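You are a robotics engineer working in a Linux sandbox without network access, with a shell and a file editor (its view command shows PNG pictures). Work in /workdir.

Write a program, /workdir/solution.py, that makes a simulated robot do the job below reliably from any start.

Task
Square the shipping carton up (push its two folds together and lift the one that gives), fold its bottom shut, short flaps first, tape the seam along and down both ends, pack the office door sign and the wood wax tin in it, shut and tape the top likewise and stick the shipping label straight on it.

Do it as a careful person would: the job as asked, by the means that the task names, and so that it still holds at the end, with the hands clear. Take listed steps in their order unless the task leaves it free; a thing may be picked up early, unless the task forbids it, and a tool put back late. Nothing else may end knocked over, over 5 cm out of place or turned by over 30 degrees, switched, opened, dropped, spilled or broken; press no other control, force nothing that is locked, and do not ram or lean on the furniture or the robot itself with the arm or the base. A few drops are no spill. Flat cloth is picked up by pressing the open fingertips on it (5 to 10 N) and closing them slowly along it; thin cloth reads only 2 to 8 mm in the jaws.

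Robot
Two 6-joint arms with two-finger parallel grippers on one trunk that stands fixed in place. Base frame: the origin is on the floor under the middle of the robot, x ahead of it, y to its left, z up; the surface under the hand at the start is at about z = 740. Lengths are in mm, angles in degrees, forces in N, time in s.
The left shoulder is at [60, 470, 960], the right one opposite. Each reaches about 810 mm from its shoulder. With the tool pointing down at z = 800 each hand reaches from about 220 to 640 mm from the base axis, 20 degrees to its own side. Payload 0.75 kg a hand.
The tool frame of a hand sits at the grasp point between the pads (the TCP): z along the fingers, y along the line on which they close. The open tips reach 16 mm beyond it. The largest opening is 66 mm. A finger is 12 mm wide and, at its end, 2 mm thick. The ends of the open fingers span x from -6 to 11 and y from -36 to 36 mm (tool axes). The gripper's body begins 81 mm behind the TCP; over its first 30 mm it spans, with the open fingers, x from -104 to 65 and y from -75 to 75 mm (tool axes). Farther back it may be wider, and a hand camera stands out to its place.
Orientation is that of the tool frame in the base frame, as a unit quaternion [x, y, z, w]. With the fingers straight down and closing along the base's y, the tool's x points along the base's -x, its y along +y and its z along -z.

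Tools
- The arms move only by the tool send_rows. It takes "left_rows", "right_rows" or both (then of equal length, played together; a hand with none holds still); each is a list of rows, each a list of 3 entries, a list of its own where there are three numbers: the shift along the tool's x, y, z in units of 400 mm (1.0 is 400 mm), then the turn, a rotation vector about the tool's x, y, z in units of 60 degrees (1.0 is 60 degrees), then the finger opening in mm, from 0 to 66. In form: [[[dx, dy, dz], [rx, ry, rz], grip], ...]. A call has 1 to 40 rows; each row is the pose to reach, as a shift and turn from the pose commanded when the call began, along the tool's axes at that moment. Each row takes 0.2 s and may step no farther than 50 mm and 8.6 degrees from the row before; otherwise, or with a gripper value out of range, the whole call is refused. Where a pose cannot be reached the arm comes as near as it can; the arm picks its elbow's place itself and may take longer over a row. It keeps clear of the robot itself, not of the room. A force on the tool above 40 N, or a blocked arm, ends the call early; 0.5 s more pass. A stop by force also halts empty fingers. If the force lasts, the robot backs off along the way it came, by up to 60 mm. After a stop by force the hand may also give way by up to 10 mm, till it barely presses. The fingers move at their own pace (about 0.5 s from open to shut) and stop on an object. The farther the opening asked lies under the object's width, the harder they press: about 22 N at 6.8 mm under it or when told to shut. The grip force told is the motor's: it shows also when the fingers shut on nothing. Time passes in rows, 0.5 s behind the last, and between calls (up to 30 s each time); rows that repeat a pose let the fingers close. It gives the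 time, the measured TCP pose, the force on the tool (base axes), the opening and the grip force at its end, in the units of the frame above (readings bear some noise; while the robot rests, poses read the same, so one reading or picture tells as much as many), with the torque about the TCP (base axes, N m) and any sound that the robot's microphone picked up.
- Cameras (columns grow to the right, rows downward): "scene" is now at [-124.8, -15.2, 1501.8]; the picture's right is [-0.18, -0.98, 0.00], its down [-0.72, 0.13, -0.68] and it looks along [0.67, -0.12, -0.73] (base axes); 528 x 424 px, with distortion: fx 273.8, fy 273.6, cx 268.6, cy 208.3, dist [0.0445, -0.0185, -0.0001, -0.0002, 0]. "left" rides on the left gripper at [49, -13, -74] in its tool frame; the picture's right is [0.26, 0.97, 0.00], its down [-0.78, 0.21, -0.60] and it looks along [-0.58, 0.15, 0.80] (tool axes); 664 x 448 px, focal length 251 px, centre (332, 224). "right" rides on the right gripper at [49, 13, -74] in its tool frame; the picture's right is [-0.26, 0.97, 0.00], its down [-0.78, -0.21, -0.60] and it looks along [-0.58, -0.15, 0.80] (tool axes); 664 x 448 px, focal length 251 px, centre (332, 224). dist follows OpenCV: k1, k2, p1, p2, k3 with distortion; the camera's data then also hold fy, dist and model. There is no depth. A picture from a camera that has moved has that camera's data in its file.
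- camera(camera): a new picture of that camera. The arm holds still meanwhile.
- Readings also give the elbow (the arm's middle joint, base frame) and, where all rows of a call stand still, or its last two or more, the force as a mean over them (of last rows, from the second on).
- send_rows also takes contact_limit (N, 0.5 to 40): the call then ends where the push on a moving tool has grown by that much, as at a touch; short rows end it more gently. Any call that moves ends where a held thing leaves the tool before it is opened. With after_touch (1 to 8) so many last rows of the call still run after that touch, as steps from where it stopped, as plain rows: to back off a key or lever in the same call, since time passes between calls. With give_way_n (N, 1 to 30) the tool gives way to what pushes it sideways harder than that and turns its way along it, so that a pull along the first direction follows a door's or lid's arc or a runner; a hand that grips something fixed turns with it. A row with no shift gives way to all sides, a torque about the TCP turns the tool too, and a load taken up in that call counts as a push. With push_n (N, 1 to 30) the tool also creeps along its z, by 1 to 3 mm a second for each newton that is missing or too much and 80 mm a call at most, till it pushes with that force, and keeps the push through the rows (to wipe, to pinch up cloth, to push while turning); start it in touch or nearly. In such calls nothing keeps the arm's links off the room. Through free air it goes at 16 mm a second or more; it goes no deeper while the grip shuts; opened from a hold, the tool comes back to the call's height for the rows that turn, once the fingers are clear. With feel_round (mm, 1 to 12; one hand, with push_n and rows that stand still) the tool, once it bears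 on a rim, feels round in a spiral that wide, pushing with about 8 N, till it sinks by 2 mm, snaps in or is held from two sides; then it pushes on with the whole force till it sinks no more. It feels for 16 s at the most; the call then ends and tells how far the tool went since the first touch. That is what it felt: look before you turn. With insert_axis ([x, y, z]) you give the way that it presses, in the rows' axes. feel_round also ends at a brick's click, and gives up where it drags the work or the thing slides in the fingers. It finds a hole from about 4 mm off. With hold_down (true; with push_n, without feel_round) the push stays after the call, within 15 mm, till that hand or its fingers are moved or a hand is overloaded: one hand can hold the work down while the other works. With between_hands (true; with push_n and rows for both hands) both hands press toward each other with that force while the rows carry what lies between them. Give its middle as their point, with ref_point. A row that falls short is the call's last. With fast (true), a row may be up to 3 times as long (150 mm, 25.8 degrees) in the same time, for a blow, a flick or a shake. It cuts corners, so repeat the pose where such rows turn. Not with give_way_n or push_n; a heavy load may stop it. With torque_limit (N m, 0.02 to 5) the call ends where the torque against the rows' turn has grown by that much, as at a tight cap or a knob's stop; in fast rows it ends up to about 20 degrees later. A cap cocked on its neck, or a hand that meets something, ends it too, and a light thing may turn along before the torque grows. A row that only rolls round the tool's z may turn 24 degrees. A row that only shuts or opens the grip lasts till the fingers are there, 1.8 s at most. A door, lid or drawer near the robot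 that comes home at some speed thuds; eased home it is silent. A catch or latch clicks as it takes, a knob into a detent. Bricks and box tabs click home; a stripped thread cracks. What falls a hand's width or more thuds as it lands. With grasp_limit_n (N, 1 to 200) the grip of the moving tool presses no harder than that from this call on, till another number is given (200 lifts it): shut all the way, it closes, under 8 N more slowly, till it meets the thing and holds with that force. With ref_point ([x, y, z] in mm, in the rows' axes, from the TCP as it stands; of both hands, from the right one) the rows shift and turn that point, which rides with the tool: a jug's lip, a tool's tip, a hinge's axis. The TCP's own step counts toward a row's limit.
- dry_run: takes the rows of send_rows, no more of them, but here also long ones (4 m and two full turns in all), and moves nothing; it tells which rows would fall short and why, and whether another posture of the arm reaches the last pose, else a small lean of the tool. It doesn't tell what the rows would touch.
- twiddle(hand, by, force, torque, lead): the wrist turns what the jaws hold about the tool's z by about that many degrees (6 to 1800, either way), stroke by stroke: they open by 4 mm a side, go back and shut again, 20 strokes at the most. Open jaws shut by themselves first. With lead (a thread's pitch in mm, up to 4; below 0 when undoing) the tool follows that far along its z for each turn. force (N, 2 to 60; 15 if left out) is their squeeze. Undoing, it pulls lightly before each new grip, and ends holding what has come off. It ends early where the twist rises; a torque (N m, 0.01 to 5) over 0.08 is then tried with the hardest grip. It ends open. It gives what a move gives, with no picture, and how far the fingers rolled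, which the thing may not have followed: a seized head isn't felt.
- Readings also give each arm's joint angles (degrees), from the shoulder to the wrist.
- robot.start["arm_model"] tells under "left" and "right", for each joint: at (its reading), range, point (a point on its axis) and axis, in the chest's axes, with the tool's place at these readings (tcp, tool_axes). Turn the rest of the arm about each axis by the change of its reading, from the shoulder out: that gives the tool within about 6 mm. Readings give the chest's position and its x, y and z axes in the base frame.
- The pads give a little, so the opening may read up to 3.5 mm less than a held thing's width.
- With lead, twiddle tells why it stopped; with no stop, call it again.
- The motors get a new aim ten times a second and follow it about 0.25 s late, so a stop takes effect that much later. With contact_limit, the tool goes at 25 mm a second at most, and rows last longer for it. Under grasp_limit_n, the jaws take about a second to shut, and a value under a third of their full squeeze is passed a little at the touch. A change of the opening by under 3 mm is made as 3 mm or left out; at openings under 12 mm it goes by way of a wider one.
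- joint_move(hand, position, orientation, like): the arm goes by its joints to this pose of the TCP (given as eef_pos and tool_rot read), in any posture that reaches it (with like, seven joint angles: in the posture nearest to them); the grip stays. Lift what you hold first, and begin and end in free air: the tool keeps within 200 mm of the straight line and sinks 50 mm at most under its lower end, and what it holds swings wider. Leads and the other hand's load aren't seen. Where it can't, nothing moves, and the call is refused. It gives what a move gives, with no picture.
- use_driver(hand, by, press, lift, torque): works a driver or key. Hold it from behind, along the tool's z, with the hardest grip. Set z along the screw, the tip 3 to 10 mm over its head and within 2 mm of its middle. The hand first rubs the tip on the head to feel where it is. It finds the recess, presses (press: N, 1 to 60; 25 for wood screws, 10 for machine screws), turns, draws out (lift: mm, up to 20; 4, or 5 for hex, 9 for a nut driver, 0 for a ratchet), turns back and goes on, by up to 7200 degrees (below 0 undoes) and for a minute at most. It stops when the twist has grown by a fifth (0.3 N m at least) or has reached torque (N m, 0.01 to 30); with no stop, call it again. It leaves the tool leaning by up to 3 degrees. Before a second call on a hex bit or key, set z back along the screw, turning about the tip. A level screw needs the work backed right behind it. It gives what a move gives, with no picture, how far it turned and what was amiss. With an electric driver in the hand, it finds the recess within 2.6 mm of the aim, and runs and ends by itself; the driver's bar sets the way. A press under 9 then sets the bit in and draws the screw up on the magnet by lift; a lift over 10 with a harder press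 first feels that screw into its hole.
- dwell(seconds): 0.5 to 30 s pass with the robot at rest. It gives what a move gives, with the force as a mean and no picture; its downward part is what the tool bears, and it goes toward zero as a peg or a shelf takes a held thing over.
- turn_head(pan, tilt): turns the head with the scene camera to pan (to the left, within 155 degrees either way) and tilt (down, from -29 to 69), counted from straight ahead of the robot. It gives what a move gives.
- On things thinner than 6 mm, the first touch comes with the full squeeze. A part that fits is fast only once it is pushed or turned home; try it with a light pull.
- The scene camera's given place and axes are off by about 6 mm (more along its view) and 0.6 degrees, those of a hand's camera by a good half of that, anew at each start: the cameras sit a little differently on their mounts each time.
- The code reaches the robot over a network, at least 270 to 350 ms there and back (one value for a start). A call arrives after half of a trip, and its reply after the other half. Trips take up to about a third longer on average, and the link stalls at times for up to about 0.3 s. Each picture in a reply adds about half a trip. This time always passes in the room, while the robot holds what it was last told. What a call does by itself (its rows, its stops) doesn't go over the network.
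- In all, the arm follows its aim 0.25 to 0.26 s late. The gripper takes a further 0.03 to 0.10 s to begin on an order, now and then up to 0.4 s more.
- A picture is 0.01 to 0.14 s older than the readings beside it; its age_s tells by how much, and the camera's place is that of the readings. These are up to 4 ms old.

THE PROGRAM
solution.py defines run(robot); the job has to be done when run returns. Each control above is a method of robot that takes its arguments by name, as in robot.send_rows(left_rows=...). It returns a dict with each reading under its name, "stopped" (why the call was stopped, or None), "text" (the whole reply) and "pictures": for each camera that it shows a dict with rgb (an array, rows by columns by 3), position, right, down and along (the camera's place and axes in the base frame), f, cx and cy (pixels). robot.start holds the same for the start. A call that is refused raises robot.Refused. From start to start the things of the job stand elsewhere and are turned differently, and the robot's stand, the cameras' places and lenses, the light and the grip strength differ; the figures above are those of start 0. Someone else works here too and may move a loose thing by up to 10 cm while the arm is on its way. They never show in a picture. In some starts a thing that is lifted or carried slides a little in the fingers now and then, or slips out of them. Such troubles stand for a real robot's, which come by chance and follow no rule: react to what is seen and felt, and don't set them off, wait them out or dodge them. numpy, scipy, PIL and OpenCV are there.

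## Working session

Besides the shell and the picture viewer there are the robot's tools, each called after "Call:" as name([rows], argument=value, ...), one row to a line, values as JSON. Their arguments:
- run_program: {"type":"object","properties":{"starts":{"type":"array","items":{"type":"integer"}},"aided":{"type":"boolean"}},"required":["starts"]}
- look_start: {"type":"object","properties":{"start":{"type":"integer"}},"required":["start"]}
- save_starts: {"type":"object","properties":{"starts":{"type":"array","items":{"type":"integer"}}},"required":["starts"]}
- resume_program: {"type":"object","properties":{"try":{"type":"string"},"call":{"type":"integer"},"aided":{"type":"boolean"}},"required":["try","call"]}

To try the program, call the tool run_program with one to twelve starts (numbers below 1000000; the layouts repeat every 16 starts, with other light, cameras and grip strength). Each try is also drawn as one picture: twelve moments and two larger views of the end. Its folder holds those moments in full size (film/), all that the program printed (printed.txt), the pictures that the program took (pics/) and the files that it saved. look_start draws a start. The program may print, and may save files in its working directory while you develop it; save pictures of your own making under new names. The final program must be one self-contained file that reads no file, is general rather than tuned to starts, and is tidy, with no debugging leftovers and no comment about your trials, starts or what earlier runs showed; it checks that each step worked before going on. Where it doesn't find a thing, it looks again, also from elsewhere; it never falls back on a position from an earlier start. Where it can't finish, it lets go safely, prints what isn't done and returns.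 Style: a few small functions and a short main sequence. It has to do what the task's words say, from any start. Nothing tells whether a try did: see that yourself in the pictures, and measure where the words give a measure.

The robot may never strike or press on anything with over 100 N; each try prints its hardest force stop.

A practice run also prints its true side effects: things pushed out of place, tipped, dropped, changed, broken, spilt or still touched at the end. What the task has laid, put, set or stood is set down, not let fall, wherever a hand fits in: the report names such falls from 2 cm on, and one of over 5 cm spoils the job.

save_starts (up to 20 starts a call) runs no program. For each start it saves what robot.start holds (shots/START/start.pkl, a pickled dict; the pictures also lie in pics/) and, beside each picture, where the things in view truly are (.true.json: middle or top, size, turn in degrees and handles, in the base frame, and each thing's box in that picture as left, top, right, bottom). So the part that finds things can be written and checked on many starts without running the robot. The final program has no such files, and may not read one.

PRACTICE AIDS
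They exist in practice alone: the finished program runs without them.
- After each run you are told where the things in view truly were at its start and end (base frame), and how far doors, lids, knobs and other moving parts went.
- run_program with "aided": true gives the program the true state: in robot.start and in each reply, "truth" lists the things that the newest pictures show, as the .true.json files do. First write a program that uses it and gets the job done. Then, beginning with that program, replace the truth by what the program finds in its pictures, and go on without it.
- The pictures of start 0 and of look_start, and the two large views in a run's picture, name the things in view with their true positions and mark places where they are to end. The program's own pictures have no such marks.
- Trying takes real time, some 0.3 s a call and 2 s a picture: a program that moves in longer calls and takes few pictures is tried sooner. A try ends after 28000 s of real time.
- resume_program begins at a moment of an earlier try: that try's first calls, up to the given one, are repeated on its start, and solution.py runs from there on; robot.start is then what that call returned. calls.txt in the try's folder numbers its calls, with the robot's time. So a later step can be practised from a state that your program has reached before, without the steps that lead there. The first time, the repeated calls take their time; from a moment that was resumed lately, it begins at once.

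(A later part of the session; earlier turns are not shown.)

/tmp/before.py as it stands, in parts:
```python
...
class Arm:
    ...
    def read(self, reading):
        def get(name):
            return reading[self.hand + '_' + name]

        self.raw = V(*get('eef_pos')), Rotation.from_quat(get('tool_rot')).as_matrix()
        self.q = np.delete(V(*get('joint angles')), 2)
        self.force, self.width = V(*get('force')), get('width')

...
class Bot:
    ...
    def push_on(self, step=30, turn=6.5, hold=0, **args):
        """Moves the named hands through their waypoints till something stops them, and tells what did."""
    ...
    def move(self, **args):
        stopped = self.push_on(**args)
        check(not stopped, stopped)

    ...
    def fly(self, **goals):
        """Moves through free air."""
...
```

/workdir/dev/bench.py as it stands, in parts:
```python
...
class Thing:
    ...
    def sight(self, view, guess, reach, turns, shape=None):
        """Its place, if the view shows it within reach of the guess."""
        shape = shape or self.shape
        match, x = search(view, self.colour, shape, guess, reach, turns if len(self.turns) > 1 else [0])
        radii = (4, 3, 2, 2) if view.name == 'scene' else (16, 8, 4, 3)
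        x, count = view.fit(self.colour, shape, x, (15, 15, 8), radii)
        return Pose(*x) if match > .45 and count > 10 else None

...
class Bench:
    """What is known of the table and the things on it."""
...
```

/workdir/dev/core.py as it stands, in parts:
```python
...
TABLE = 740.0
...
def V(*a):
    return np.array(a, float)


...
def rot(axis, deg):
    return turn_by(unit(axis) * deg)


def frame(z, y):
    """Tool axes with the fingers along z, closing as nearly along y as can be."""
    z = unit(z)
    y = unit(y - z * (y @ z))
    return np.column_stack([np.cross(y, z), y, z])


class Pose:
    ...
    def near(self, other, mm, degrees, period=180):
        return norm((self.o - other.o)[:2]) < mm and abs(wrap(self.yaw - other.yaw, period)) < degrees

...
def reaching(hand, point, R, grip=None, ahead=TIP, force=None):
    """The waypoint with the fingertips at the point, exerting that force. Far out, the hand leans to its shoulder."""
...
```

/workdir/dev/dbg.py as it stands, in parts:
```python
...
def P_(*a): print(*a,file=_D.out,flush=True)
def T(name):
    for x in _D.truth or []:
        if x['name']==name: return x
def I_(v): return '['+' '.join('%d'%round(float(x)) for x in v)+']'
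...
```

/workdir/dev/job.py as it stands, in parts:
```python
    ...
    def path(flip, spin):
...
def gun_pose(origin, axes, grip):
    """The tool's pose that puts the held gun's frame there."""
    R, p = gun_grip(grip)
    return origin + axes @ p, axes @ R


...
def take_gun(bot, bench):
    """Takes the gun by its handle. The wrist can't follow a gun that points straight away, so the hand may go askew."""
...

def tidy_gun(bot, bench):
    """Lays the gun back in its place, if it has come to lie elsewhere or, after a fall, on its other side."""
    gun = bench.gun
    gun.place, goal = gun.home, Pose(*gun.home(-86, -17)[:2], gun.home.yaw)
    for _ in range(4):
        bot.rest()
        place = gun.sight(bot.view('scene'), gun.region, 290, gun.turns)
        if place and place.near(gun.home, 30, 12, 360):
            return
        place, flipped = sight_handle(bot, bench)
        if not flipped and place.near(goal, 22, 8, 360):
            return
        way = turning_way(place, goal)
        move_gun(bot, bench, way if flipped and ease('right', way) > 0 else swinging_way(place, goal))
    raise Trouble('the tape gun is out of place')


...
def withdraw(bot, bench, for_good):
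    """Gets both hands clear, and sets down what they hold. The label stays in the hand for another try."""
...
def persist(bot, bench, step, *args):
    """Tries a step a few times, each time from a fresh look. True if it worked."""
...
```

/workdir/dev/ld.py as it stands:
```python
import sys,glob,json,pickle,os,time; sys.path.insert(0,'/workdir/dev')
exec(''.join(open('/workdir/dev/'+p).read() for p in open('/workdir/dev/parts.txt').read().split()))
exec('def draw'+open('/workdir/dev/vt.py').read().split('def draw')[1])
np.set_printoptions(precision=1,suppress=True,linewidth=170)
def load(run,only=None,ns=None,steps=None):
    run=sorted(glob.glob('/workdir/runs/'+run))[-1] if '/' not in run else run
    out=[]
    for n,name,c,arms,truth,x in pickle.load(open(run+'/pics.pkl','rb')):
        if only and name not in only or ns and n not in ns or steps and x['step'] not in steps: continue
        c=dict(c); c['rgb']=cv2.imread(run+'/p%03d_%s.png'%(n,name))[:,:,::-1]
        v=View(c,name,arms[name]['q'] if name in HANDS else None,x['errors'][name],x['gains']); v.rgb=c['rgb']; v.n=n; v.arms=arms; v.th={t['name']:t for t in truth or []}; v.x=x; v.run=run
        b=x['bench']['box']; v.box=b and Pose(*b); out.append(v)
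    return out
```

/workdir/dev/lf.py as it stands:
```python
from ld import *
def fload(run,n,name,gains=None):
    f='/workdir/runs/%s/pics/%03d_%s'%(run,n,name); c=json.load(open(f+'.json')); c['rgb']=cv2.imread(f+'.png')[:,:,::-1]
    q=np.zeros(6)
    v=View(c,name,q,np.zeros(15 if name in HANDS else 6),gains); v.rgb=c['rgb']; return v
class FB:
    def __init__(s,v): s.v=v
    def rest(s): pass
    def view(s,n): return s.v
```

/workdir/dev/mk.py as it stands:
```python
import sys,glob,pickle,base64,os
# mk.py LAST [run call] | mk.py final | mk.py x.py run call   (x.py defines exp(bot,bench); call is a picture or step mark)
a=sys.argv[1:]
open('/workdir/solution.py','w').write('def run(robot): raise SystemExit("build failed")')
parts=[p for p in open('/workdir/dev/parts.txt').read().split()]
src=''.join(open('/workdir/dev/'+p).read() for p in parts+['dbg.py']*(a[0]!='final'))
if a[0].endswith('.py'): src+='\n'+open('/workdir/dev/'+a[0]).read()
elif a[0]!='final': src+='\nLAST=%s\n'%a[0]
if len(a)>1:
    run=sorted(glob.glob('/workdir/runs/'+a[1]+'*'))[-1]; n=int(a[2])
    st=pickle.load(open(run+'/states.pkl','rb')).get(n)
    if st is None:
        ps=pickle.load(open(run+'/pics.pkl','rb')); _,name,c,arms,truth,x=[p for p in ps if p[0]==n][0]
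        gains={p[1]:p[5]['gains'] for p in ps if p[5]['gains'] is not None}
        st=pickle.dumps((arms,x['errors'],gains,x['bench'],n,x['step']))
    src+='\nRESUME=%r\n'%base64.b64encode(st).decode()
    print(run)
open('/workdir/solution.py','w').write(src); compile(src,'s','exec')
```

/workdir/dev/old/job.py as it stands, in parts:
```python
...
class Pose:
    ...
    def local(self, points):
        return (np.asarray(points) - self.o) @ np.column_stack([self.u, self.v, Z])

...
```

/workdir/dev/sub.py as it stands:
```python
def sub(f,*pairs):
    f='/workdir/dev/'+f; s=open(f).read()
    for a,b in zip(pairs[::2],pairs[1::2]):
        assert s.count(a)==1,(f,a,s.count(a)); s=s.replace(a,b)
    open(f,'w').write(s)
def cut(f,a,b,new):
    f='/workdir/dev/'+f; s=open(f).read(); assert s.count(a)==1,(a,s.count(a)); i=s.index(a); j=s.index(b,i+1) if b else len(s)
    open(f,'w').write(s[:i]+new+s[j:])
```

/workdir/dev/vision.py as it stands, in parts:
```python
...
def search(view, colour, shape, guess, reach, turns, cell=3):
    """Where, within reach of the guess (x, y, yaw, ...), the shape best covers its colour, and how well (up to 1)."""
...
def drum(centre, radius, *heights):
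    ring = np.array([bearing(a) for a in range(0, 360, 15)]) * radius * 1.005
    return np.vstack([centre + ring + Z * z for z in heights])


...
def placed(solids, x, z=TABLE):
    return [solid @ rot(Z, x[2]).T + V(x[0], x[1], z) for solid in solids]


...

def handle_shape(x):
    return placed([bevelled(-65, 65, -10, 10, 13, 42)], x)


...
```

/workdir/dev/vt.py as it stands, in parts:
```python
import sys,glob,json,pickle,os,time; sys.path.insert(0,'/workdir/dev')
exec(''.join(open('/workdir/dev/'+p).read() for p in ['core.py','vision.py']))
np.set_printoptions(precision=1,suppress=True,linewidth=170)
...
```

View /tmp/m.png

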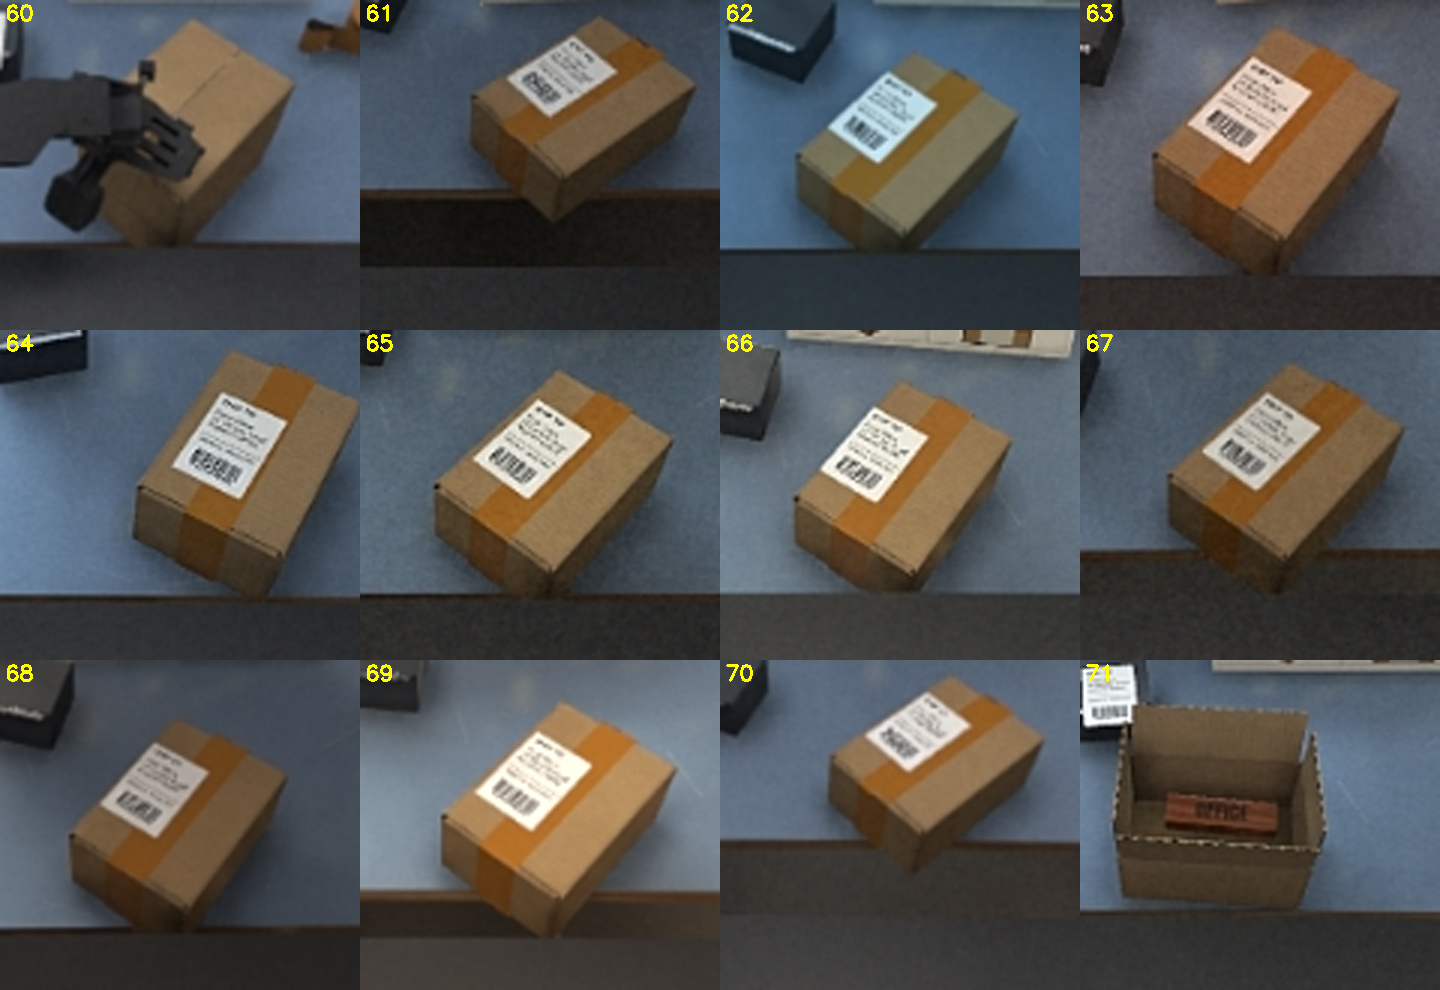

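```bash
cd /workdir; cat > /tmp/c.py <<'E'
import cv2,numpy as np
d='runs/093_start64/pics/'
t=[]
for n in (309,324,372,390,451,706,721,728,732,737):
    im=cv2.imread(d+'%03d_scene.png'%n)[135:275,235:375]
    im=cv2.resize(im,(308,308),interpolation=cv2.INTER_CUBIC); cv2.putText(im,str(n),(5,20),0,.7,(0,255,255),2); t.append(im)
cv2.imwrite('/tmp/m.png',np.vstack([np.hstack(t[:5]),np.hstack(t[5:])]))
E
python3 /tmp/c.py; awk '{printf "%s:%s ", $1,$4}' runs/093_start68/calls.txt | grep -o "[0-9]*:joint_move" | tr '\n' ' '; ls runs/093_start68/pics | grep png | tr '\n' ' ' | sed 's/.png//g; s/_scene//g'
```

```text
4:joint_move 5:joint_move 89:joint_move 109:joint_move 110:joint_move 291:joint_move 532:joint_move 571:joint_move 000_left 000_right 000 002_left 003_right 008 014_left 015_right 019_left 020_right 023_left 024_right 028_left 029_right 032_left 035_left 036_right 040_right 044_left 046_right 051 053 054 055 056 058_left 078 079 081_left 101 102 104 113 115 138 141 152 153 156 168 169 172 180 183 197 198 202 217 218 219 223 241 242 245 252 256 262 263 266_right 279_right 280 318_right 319 329 330 331 332 333 335 343 346 359 360 361 364 371 372 374_left 385 393_left 395 396 398_left 406 414_left 416 419 427 430 445 446 450 464 465 466 467 471 488 489 491 498 502 508 509 512_right 523_right 524 560_right 561 571 572 573 574 575 576 580_left 589 591 612 624 
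```

View /tmp/m.png

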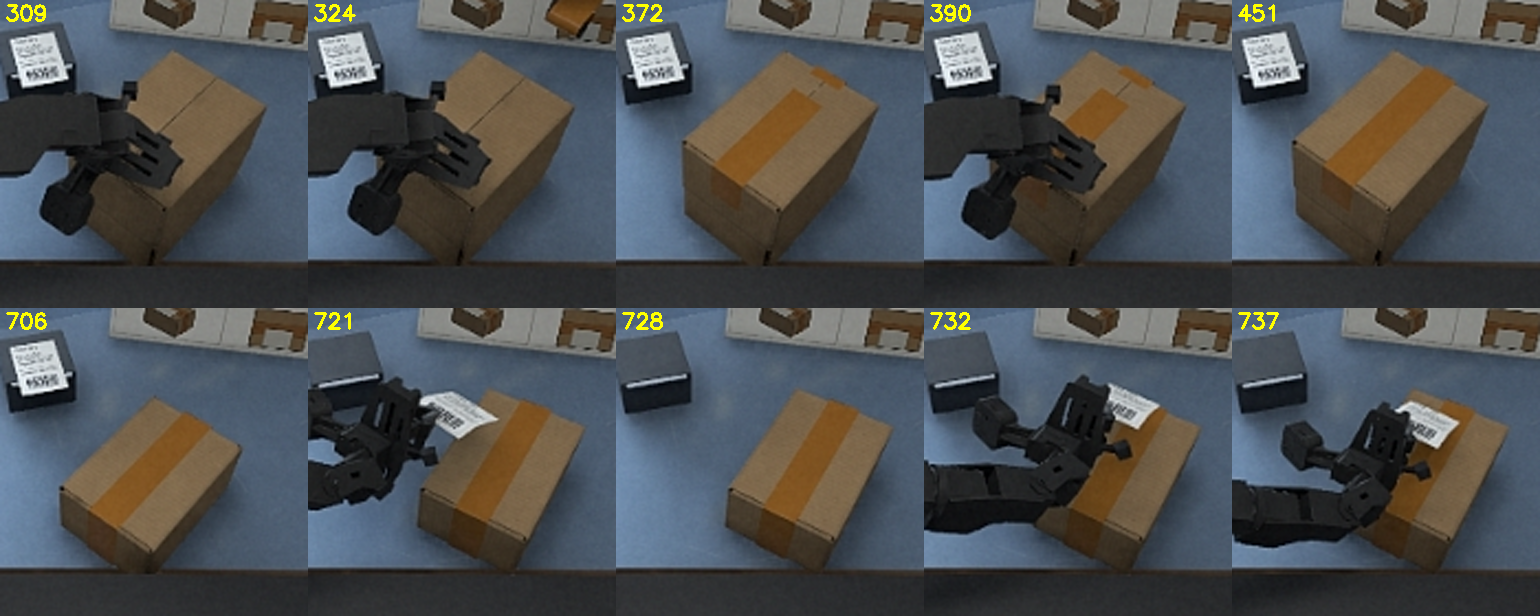

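```bash
cd /workdir/dev; cat > h8.py <<'E'
from lf import *
np.set_printoptions(precision=0)
def rim_shape(x):
    return placed([drum(0, 54, -25, 25) @ rot(X, 90) + Z * 55], x)
for r in (60,61,62):
    vs=load('094_start%d'%r); last=None; k=0
    for i,v in enumerate(vs):
        if v.n<40: continue
        g=v.th.get('red tape gun')
        if v.name=='scene':
            m,x=search(v,'gun',rim_shape,V(480,-520,0),290,range(-90,90,15)); m2,x2=search(v,'gun',gun_shape,V(480,-520,0),290,range(-180,180,5)); sx=x
            key=g and (g['centre'],g['tilt'])
            if key!=last: print(r,v.n,'scene rim %.2f'%m,x,'lying %.2f'%m2,x2,g and (g['centre'],g['yaw'],g['tilt'])); k=0
            last=key
        elif v.name=='right' and k<3:
            k+=1; m,x=search(v,'gun',rim_shape,sx,80,range(-90,90,6)); print('      hand',v.n,'%.2f'%m,x,v.eye)
E
python3 h8.py
```

```text
Traceback (most recent call last):
  File "/workdir/dev/h8.py", line 16, in <module>
    k+=1; m,x=search(v,'gun',rim_shape,sx,80,range(-90,90,6)); print('      hand',v.n,'%.2f'%m,x,v.eye)
                                       ^^
NameError: name 'sx' is not defined
```

```bash
cd /workdir/dev; sed -i 's/if v.n<40: continue/if v.n<38 or (v.name!="scene" and last is None and "sx" not in dir()): continue/' h8.py; python3 h8.py
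```

```text
60 43 scene rim 0.65 [ 453. -475.    0.] lying 0.76 [ 441. -508.   10.] ([439.0, -516.0, 769.0], 10.0, 0)
      hand 49 0.50 [ 417. -508.   30.] [ 223. -549.  983.]
      hand 50 0.50 [ 417. -508.   30.] [ 223. -550.  983.]
60 63 scene rim 0.72 [ 561. -472.    0.] lying 0.75 [ 615. -508.  135.] None
      hand 68 0.35 [ 603. -508.    6.] [ 619. -481.  969.]
      hand 70 0.59 [ 594. -478.  -48.] [ 599. -448.  973.]
      hand 71 0.59 [ 594. -478.  -48.] [ 599. -448.  973.]
60 84 scene rim 0.66 [ 465. -481.    0.] lying 0.77 [ 453. -517.   10.] ([446.0, -520.0, 769.0], 11.0, 0)
      hand 89 0.50 [ 414. -523.   12.] [ 230. -557.  980.]
      hand 90 0.51 [ 414. -523.   12.] [ 230. -557.  981.]
60 101 scene rim 0.63 [ 453. -388.    0.] lying 0.73 [ 513. -391. -175.] ([506.0, -399.0, 769.0], -174.0, 1)
      hand 106 0.56 [ 489. -403.   84.] [ 458. -369.  978.]
      hand 107 0.56 [ 489. -403.   84.] [ 459. -369.  978.]
60 120 scene rim 0.66 [ 465. -478.    0.] lying 0.76 [ 453. -514.   10.] ([446.0, -517.0, 769.0], 11.0, 0)
      hand 125 0.50 [ 423. -508.   30.] [ 231. -553.  981.]
      hand 126 0.49 [ 423. -508.   30.] [ 231. -553.  981.]
60 137 scene rim 0.65 [ 477. -577.  -75.] lying 0.75 [ 492. -565.  -85.] ([484.0, -568.0, 769.0], -86.0, 0)
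      hand 142 0.64 [ 492. -562. -105.] [ 468. -344.  976.]
      hand 143 0.64 [ 489. -562. -105.] [ 468. -344.  976.]
60 155 scene rim 0.66 [ 456. -478.    0.] lying 0.77 [ 441. -511.   10.] ([438.0, -515.0, 769.0], 10.0, 0)
      hand 42 0.22 [ 531. -556.   66.] [ 434. -303. 1136.]
      hand 51 0.28 [ 486. -613.    6.] [ 326. -616.  978.]
      hand 52 0.27 [ 486. -613.    6.] [ 326. -617.  978.]
61 105 scene rim 0.58 [ 489. -514.  -45.] lying 0.32 [ 552. -544.  140.] ([521.0, -518.0, 789.0], 151.0, 90)
      hand 109 0.37 [ 474. -493.  -27.] [ 292. -497. 1071.]
      hand 112 0.44 [ 489. -505.  -51.] [ 490. -441.  976.]
      hand 114 0.51 [ 471. -484.  -45.] [ 443. -526.  972.]
      hand 39 0.11 [ 513. -436.  -69.] [ 429. -273. 1133.]
62 42 scene rim 0.62 [ 480. -571.  -75.] lying 0.72 [ 459. -601.   10.] ([456.0, -607.0, 769.0], 8.0, 0)
      hand 48 0.15 [ 399. -607. -165.] [ 240. -634.  974.]
      hand 49 0.15 [ 399. -607. -165.] [ 240. -635.  974.]
62 60 scene rim 0.70 [ 555. -472.    0.] lying 0.76 [ 609. -508.  135.] None
      hand 65 0.30 [ 576. -508.   -6.] [ 616. -487.  965.]
      hand 67 0.58 [ 594. -493.    0.] [ 600. -457.  970.]
      hand 68 0.58 [ 594. -493.    0.] [ 600. -456.  970.]
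62 81 scene rim 0.62 [ 474. -568.  -75.] lying 0.72 [ 456. -604.   10.] ([455.0, -606.0, 769.0], 9.0, 0)
      hand 86 0.18 [ 396. -604. -159.] [ 239. -637.  975.]
      hand 87 0.19 [ 396. -604. -159.] [ 238. -637.  975.]
62 98 scene rim 0.24 [ 411. -610.  -15.] lying 0.31 [ 483. -640. -165.] ([479.0, -648.0, 767.0], -149.0, 176)
      hand 103 0.18 [ 423. -643.   48.] [ 435. -669.  972.]
      hand 105 0.16 [ 420. -613.  -30.] [ 459. -667.  972.]
      hand 107 0.14 [ 420. -643.   48.] [ 441. -680.  966.]
62 127 scene rim 0.63 [ 474. -565.  -75.] lying 0.73 [ 456. -598.   10.] ([453.0, -602.0, 769.0], 9.0, 0)
      hand 132 0.17 [ 396. -601. -159.] [ 235. -633.  976.]
      hand 133 0.18 [ 396. -601. -159.] [ 235. -633.  976.]
62 145 scene rim 0.60 [ 477. -577.  -75.] lying 0.68 [ 489. -565.  -85.] ([484.0, -567.0, 769.0], -86.0, 0)
      hand 150 0.64 [ 492. -559. -105.] [ 464. -348.  973.]
      hand 151 0.64 [ 492. -559. -105.] [ 464. -348.  973.]
62 163 scene rim 0.62 [ 474. -568.  -75.] lying 0.73 [ 456. -601.   10.] ([453.0, -605.0, 769.0], 8.0, 0)
```

```bash
cd /workdir/dev; sed -n 60,140p dbg.py | grep -v "^def taped" | tail -42 | cut -c1-260; sed -n 100,108p ../runs/094_start61/calls.txt; cat > /tmp/e.py <<'E'
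import sys; sys.path.insert(0,'/workdir/dev')
from sub import sub
sub('job.py','''def tidy_gun(bot, bench):''','''def tip_gun(bot, bench, view):
    """Tips the gun onto a side, if the view shows that it has landed on the rim of its roll."""
    def at(v, z):
        return reaching('right', rim(0, v * np.sign(rim.local(bench.gun.home.o)[1]), z), frame(-Z, Y), 0)

    rim = bench.gun.sight(view, bench.gun.region, 290, range(-90, 90, 10), rim_shape)
    if rim:
        bot.fly(right=at(-75, 200))
        bot.move(right=[at(-75, 90), at(45, 90), at(45, 200)], step=15)


def tidy_gun(bot, bench):''','''        place = gun.sight(bot.view('scene'), gun.region, 290, gun.turns)
        if place and place.near(gun.home, 30, 12, 360):
            return
''','''        view = bot.view('scene')
        place = gun.sight(view, gun.region, 290, gun.turns)
        if place is None:
            tip_gun(bot, bench, view)
        elif place.near(gun.home, 30, 12, 360):
            return
''')
f=[p for p in ('vision.py','bench.py') if 'def handle_shape' in open(p).read()][0]
sub(f,'''def handle_shape(x):''','''def rim_shape(x):
    return placed([drum(0, 54, -25, 25) @ rot(X, 90) + Z * 55], x)


def handle_shape(x):''')
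E
python3 /tmp/e.py; cat > h9.py <<'E'
from lf import *
b=Bench(None)
for r,n in (('092_start50',70),('092_start51',80),('092_start53',78),('094_start61',105),('094_start62',98)):
    v=load(r,ns=[n])[0]; p=b.gun.sight(v,b.gun.region,290,range(-90,90,10),rim_shape); print(r,p and p.values,search(v,'gun',rim_shape,b.gun.region,290,range(-90,90,10))[0])
E
python3 h9.py
```

```text
    try: return _sg(bot,bench)
    finally:
        g=T('red tape gun'); e=''
        if g:
            (p,R),(A,pt)=bot.right.pose,gun_grip(bench.grip); e=R.T@(p-R@A.T@pt-V(*g['centre']))
        P_('   GRIP',bench.grip,e)
_go=Taper.go
def troller(self):
    g,c=T('red tape gun'),T('shipping carton inside')
    if not(g and c and g.get('handles')): return ''
    b=self.bench.box; tb=Pose(*c['top'][:2],b.yaw+wrap(c['yaw']-b.yaw,180),b.o[2]); R=self.bot.right.pose[1]@gun_grip(self.bench.grip)[0].T
    d=unit(V(*g['centre'])-V(*g['handles'][0])); n=unit(R[:,2]-d*(d@R[:,2])); x=rot(n,-10.2)@d; y=np.cross(n,x)
    return 'true %s slope %.0f box %s'%(I_(tb.local(V(*g['centre'])+x*141.5-y*50.5)),np.degrees(np.arctan2(-x[2],x@tb.u)),I_([*b.local(tb.o)[:2],tb.yaw-b.yaw]))
def go(self,*a,**k):
    h=len(self.bot.heard); r=_go(self,*a,**k); P_('   roller',I_(a),I_(r),troller(self),'F'+I_(self.bot.right.force@np.column_stack([self.bench.box.u,self.bench.box.v,Z])),'w%.0f'%self.bot.right.width,self.bot.heard[h:]); return r
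Taper.go=go
CAMP={'left':V(49,-13,-74),'right':V(49,13,-74)}
def camaxes(h):
    s=1 if h=='left' else -1
    a=unit(V(-.58,.15*s,.8)); r=unit(V(.26*s,.97,0)); r=unit(r-a*(r@a)); return np.column_stack([r,np.cross(a,r),a])
def dview(h,eye,target,up):
    a=unit(target-eye); r=unit(np.cross(a,up)); R=np.column_stack([r,np.cross(a,r),a])@camaxes(h).T
    return eye-R@CAMP[h],R
def look(b,h,eye,target):
    opts=[]
    for a in range(0,360,30):
        d=unit(target-eye); up=rot(d,a)@unit(np.cross(d,Y+X*.1)); p=dview(h,eye,target,up); opts.append((min(ease(h,[p]),20)+min(p[0][2]-TIP-780,0)+min((p[0]+p[1]@V(-104,0,-95))[2]-800,0)-norm(turn_of(p[1].T@b.arms[h].aim[1]))/30,p))
    e,p=max(opts,key=lambda o:o[0])
    if e>-3: b.fly(**{h:p}); b.view(h); b.move(**{h:(b.arms[h].aim[0]+Z*80,)})
def run(robot):
    global TRIES; TRIES=globals().get('DEVTRIES',3)
    st=robot.start; extra=0
    if 'left_eef_pos' not in st:
        st=robot.dwell(seconds=.5); extra=1; r0=robot
        class W:
            start=st
            def __getattr__(s,k): return getattr(r0,k)
        robot=W()
    bot=Bot(robot); bench=_D.bench=Bench(bot); _D.truth=st.get('truth')
    if globals().get('RESUME'):
        arms,bot.errors,bot.gains,s,_D.n,_D.step=_pk.loads(_b64.b64decode(RESUME)); _D.n+=extra; _restore(bench,s)
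        for h in HANDS: bot.arms[h].__dict__.update(arms[h])
100 228.2 s send_rows
101 229.8 s send_rows
102 234.4 s send_rows
103 235.5 s joint_move
104 239.8 s send_rows
105 240.2 s camera
106 240.7 s camera
107 241.4 s camera
108 243.5 s send_rows
092_start50 None 0.2570454180240631
092_start51 None 0.2844279408454895
092_start53 None 0.28033268451690674
094_start61 [ 483.5 -517.8  -41.7] 0.6158058643341064
094_start62 None 0.2455475628376007
```

```bash
cd /workdir/dev; tail -14 dbg.py | cut -c1-200; cat > xtip.py <<'E'
def gs(tag):
    g=T('red tape gun'); P_('  GUN',tag,g and (I_(g['centre']),g['yaw'],g.get('tilt')))
def exp(bot,bench):
    P_('RESULT',persist(bot,bench,tidy_gun)); bot.view('scene'); gs('end')
    for k in range(5):
        P_('=== drop',k)
        try:
            take_gun(bot,bench); h=bench.gun.home
            ax=rot(Z,h.yaw+(0,30,-20,50,10)[k])@rot(X,(80,-80,85,60,-60)[k])
            bot.fly(right=gun_pose(V(500,-520,TABLE+260),ax,bench.grip)); bot.move(right=gun_pose(V(500,-520,TABLE+(110,130,90,200,220)[k]),ax,bench.grip),step=15)
        except Trouble as t: P_('TROUBLE',t)
        bench.gun.held=False; bot.push_on(right=(None,None,66),hold=3); withdraw(bot,bench,False); bot.view('scene'); gs('dropped')
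        P_('RESULT',persist(bot,bench,tidy_gun)); bot.view('scene'); gs('end')
LAST=0
E
python3 mk.py xtip.py 094_start61 105
```

```text
        for h in HANDS: bot.arms[h].__dict__.update(arms[h])
    steps=plan(bench); out=[]
    try:
        if 'exp' in globals(): exp(bot,bench); globals().setdefault('LAST',0)
        while _D.step<min(len(steps),globals().get('LAST',99)):
            name,step,*args=steps[_D.step]; _mark(bot,bench); P_('=== %d %s #%d %.0fs'%(_D.step,name,_D.n,_D.t))
            def logged(*a):
                try: step(*a)
                except Trouble as t: P_('*** TROUBLE',t); raise
            if not persist(bot,bench,logged,*args): print('FAILED at',name); P_('*** FAILED'); break
            _D.step+=1
    except Exception:
        P_(_tb.format_exc()); print(_tb.format_exc()[-600:])
    _mark(bot,bench); P_('=== end %d #%d %.0fs'%(_D.step,_D.n,_D.t)); print('step',_D.step,'%.0fs'%_D.t)
/workdir/runs/094_start61
```

Call:
resume_program(try="094_start61", call=105, aided=true)

```text
start 61: the program ran to its end; ended at 966 s after 447 calls; force stops 0; side effects: none; picture: runs/095_start61/film.png
truly, at the start (base frame, mm): shipping carton middle [469.0, -147.0, 742.0], turned -75.0 degrees; office door sign middle [474.0, 88.0, 752.0], turned 19.0 degrees; shipping carton inside top [426.0, -158.0, 818.0], turned -75.0 degrees; wood wax tin middle [444.0, 184.0, 753.0], turned 113.0 degrees; shipping label middle [640.0, 133.0, 815.0], turned -108.0 degrees; shipping carton back bottom flap middle [421.0, -315.0, 751.0], turned to 0.0 degrees (shut 90.0, open 0.0); shipping carton back wall middle [507.0, -292.0, 751.0], turned to 178.0 degrees (shut 90.0, open 0.0); shipping carton front bottom flap middle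 [383.0, -170.0, 742.0], turned to 0.0 degrees (shut 90.0, open 0.0); shipping carton left bottom flap middle [378.0, -135.0, 748.0], turned to 0.0 degrees (shut 90.0, open 0.0); shipping carton left wall middle [460.0, -113.0, 748.0], turned to 2.0 degrees (shut 90.0, open 0.0); shipping carton back top flap middle [593.0, -270.0, 751.0], turned to 0.0 degrees (shut 90.0, open 0.0); shipping carton left top flap middle [542.0, -92.0, 748.0], turned to 0.0 degrees (shut 90.0, open 0.0); leaflet middle [770.0, -261.0, 873.0], turned -87.0 degrees; label feeder middle [665.0, 125.0, 777.0], turned -108.0 degrees; red tape gun middle [552.0, -608.0, 769.0], turned 0.0 degrees
truly, at the end (base frame, mm): shipping carton middle [435.0, -137.0, 742.0], turned -96.0 degrees; office door sign middle [474.0, 88.0, 752.0], turned 19.0 degrees; shipping carton inside top [390.0, -133.0, 818.0], turned -96.0 degrees; wood wax tin middle [444.0, 184.0, 753.0], turned 113.0 degrees; shipping label middle [640.0, 133.0, 815.0], turned -108.0 degrees; red tape gun middle [469.0, -584.0, 789.0], turned -180.0 degrees; shipping carton right bottom flap middle [331.0, -313.0, 744.0], turned to -0.0 degrees (shut 90.0, open 0.0); shipping carton back bottom flap middle [331.0, -278.0, 751.0], turned to 0.0 degrees (shut 90.0, open 0.0); shipping carton right wall middle [416.0, -322.0, 744.0], turned to 2.0 degrees (shut 90.0, open 0.0); shipping carton back wall middle [420.0, -287.0, 751.0], turned to 178.0 degrees (shut 90.0, open 0.0)
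truly, parts that move: shipping carton back bottom flap turns from 90 (shut) to 0 (open) degrees: 0 at the start, 0 to 0 on the way, 0 at the end; shipping carton back wall turns from 90 (shut) to 0 (open) degrees: 178 at the start, 178 to 178 on the way, 178 at the end; shipping carton front bottom flap turns from 90 (shut) to 0 (open) degrees: 0 at the start, 0 to 0 on the way, 0 at the end; shipping carton left bottom flap turns from 90 (shut) to 0 (open) degrees: 0 at the start, 0 to 0 on the way, 0 at the end; shipping carton left wall turns from 90 (shut) to 0 (open) degrees: 2 at the start, 2 to 2 on the way, 2 at the end; shipping carton back top flap turns from 90 (shut) to 0 (open) degrees: 0 at the start, 0 to 0 on the way, 0 at the end; shipping carton left top flap turns from 90 (shut) to 0 (open) degrees: 0 at the start, 0 to 0 on the way, 0 at the end; shipping carton right wall turns from 90 (shut) to 0 (open) degrees: 2 at the start, 2 to 2 on the way, 2 at the end
Trouble: the tape gun does not stay in sight
Trouble: the tape gun does not stay in sight
Trouble: the tape gun does not stay in sight
Trouble: the tape gun does not stay in sight
Trouble: the tape gun does not stay in sight
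Trouble: the tape gun does not stay in sight
Trouble: the tape gun does not stay in sight
Trouble: the tape gun does not stay in sight
Trouble: the tape gun does not stay in sight
Trouble: the tape gun does not stay in sight
Trouble: the tape gun does not stay in sight
Trouble: the tape gun does not stay in sight
Trouble: the tape gun does not stay in sight
Trouble: the tape gun does not stay in sight
Trouble: the tape gun does not stay in sight
Trouble: the tape gun does not stay in sight
Trouble: the tape gun does not stay in sight
Trouble: the tape gun does not stay in sight
step 1 966s
```

```bash
cd /workdir; grep -n "GUN\|drop\|RESULT\|TROUBLE\|STOP\|!\|tip_gun" runs/095_start61/log.txt | cut -c1-150 | head -60
```

```text
4:#107 245s tip_gun R[528 -465 947] e[-6 -2 -9] F[-4 0 -1] w0  C[435 -137 742] y-96 t0 lw=2
5:#108 250s tip_gun R[448 -549 940] e[-4 2 -16] F[1 1 -2] w0  C[435 -137 742] y-96 t0
88:RESULT False
90:  GUN end ('[469 -584 789]', -180.0, 90)
91:=== drop 0
109:TROUBLE the tape gun is not to be seen
117:  GUN dropped ('[469 -584 789]', -180.0, 90)
205:RESULT False
207:  GUN end ('[469 -584 789]', -180.0, 90)
208:=== drop 1
226:TROUBLE the tape gun is not to be seen
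234:  GUN dropped ('[469 -584 789]', -180.0, 90)
322:RESULT False
324:  GUN end ('[469 -584 789]', -180.0, 90)
325:=== drop 2
343:TROUBLE the tape gun is not to be seen
351:  GUN dropped ('[469 -584 789]', -180.0, 90)
439:RESULT False
441:  GUN end ('[469 -584 789]', -180.0, 90)
442:=== drop 3
460:TROUBLE the tape gun is not to be seen
468:  GUN dropped ('[469 -584 789]', -180.0, 90)
550:RESULT False
552:  GUN end ('[469 -584 789]', -180.0, 90)
553:=== drop 4
571:TROUBLE the tape gun is not to be seen
579:  GUN dropped ('[469 -584 789]', -180.0, 90)
658:RESULT False
660:  GUN end ('[469 -584 789]', -180.0, 90)
```

```bash
cd /workdir/dev; cp job.py old/job_tip.py; cat > /tmp/e.py <<'E'
import sys; sys.path.insert(0,'/workdir/dev')
from sub import sub
s=open('job.py').read()
a=s.index('def tip_gun('); b=s.index('def tidy_gun(')
open('job.py','w').write(s[:a]+s[b:])
sub('job.py','''        view = bot.view('scene')
        place = gun.sight(view, gun.region, 290, gun.turns)
        if place is None:
            tip_gun(bot, bench, view)
        elif place.near(gun.home, 30, 12, 360):
            return
''','''        place = gun.sight(bot.view('scene'), gun.region, 290, gun.turns)
        if place and place.near(gun.home, 30, 12, 360):
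            return
''')
f=[p for p in ('vision.py','bench.py') if 'def handle_shape' in open(p).read()][0]
sub(f,'''def rim_shape(x):
    return placed([drum(0, 54, -25, 25) @ rot(X, 90) + Z * 55], x)


''','')
E
python3 /tmp/e.py; python3 mk.py final; cd ..; diff runs/093_start60/solution.py solution.py | grep -c '^[<>]'; awk 'length>125' solution.py; python3 -m pyflakes solution.py 2>&1 | head; cat dev/fk.sh; timeout 300 sh dev/fk.sh 2>&1 | tail -8; python3 dev/mk.py final; tail -3 solution.py
```

```text
93
python3.13: No module named pyflakes
cd /workdir/dev; (python3 fake.py 0 1 2 3 4 5 6 7 > /tmp/f1 2>&1 & python3 fake.py 8 9 10 11 12 13 14 15 > /tmp/f2 2>&1; wait); cat /tmp/f1 /tmp/f2 | sed "s/'//g; s/  */ /g; s/: //g" | paste -sd' ' | sed 's/ \([0-9]* edge\)/\n\1/g' | cut -c1-330
8 edge 288.0  1268s set_down:l=3(straight@757) take_gun:r=4(straight@792)
9 edge 226.0  1277s set_down:l=3(straight@758)
10 edge 298.0  1285s set_down:l=3(straight@758)
11 edge 230.0  1252s 
12 edge 232.0  1275s set_down:l=3(straight@758)
13 edge 328.0  1281s set_down:l=3(straight@757) hold_aside:l=3(q1+@812)
14 edge 222.0  1284s set_down:l=3(straight@758)
15 edge 224.0  1279s set_down:l=3(straight@757)
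    while steps and persist(bot, bench, *steps[0][1:]):
        steps.pop(0)
    print('Not done: ' + ', '.join(step[0] for step in steps) if steps else 'Done.')
```

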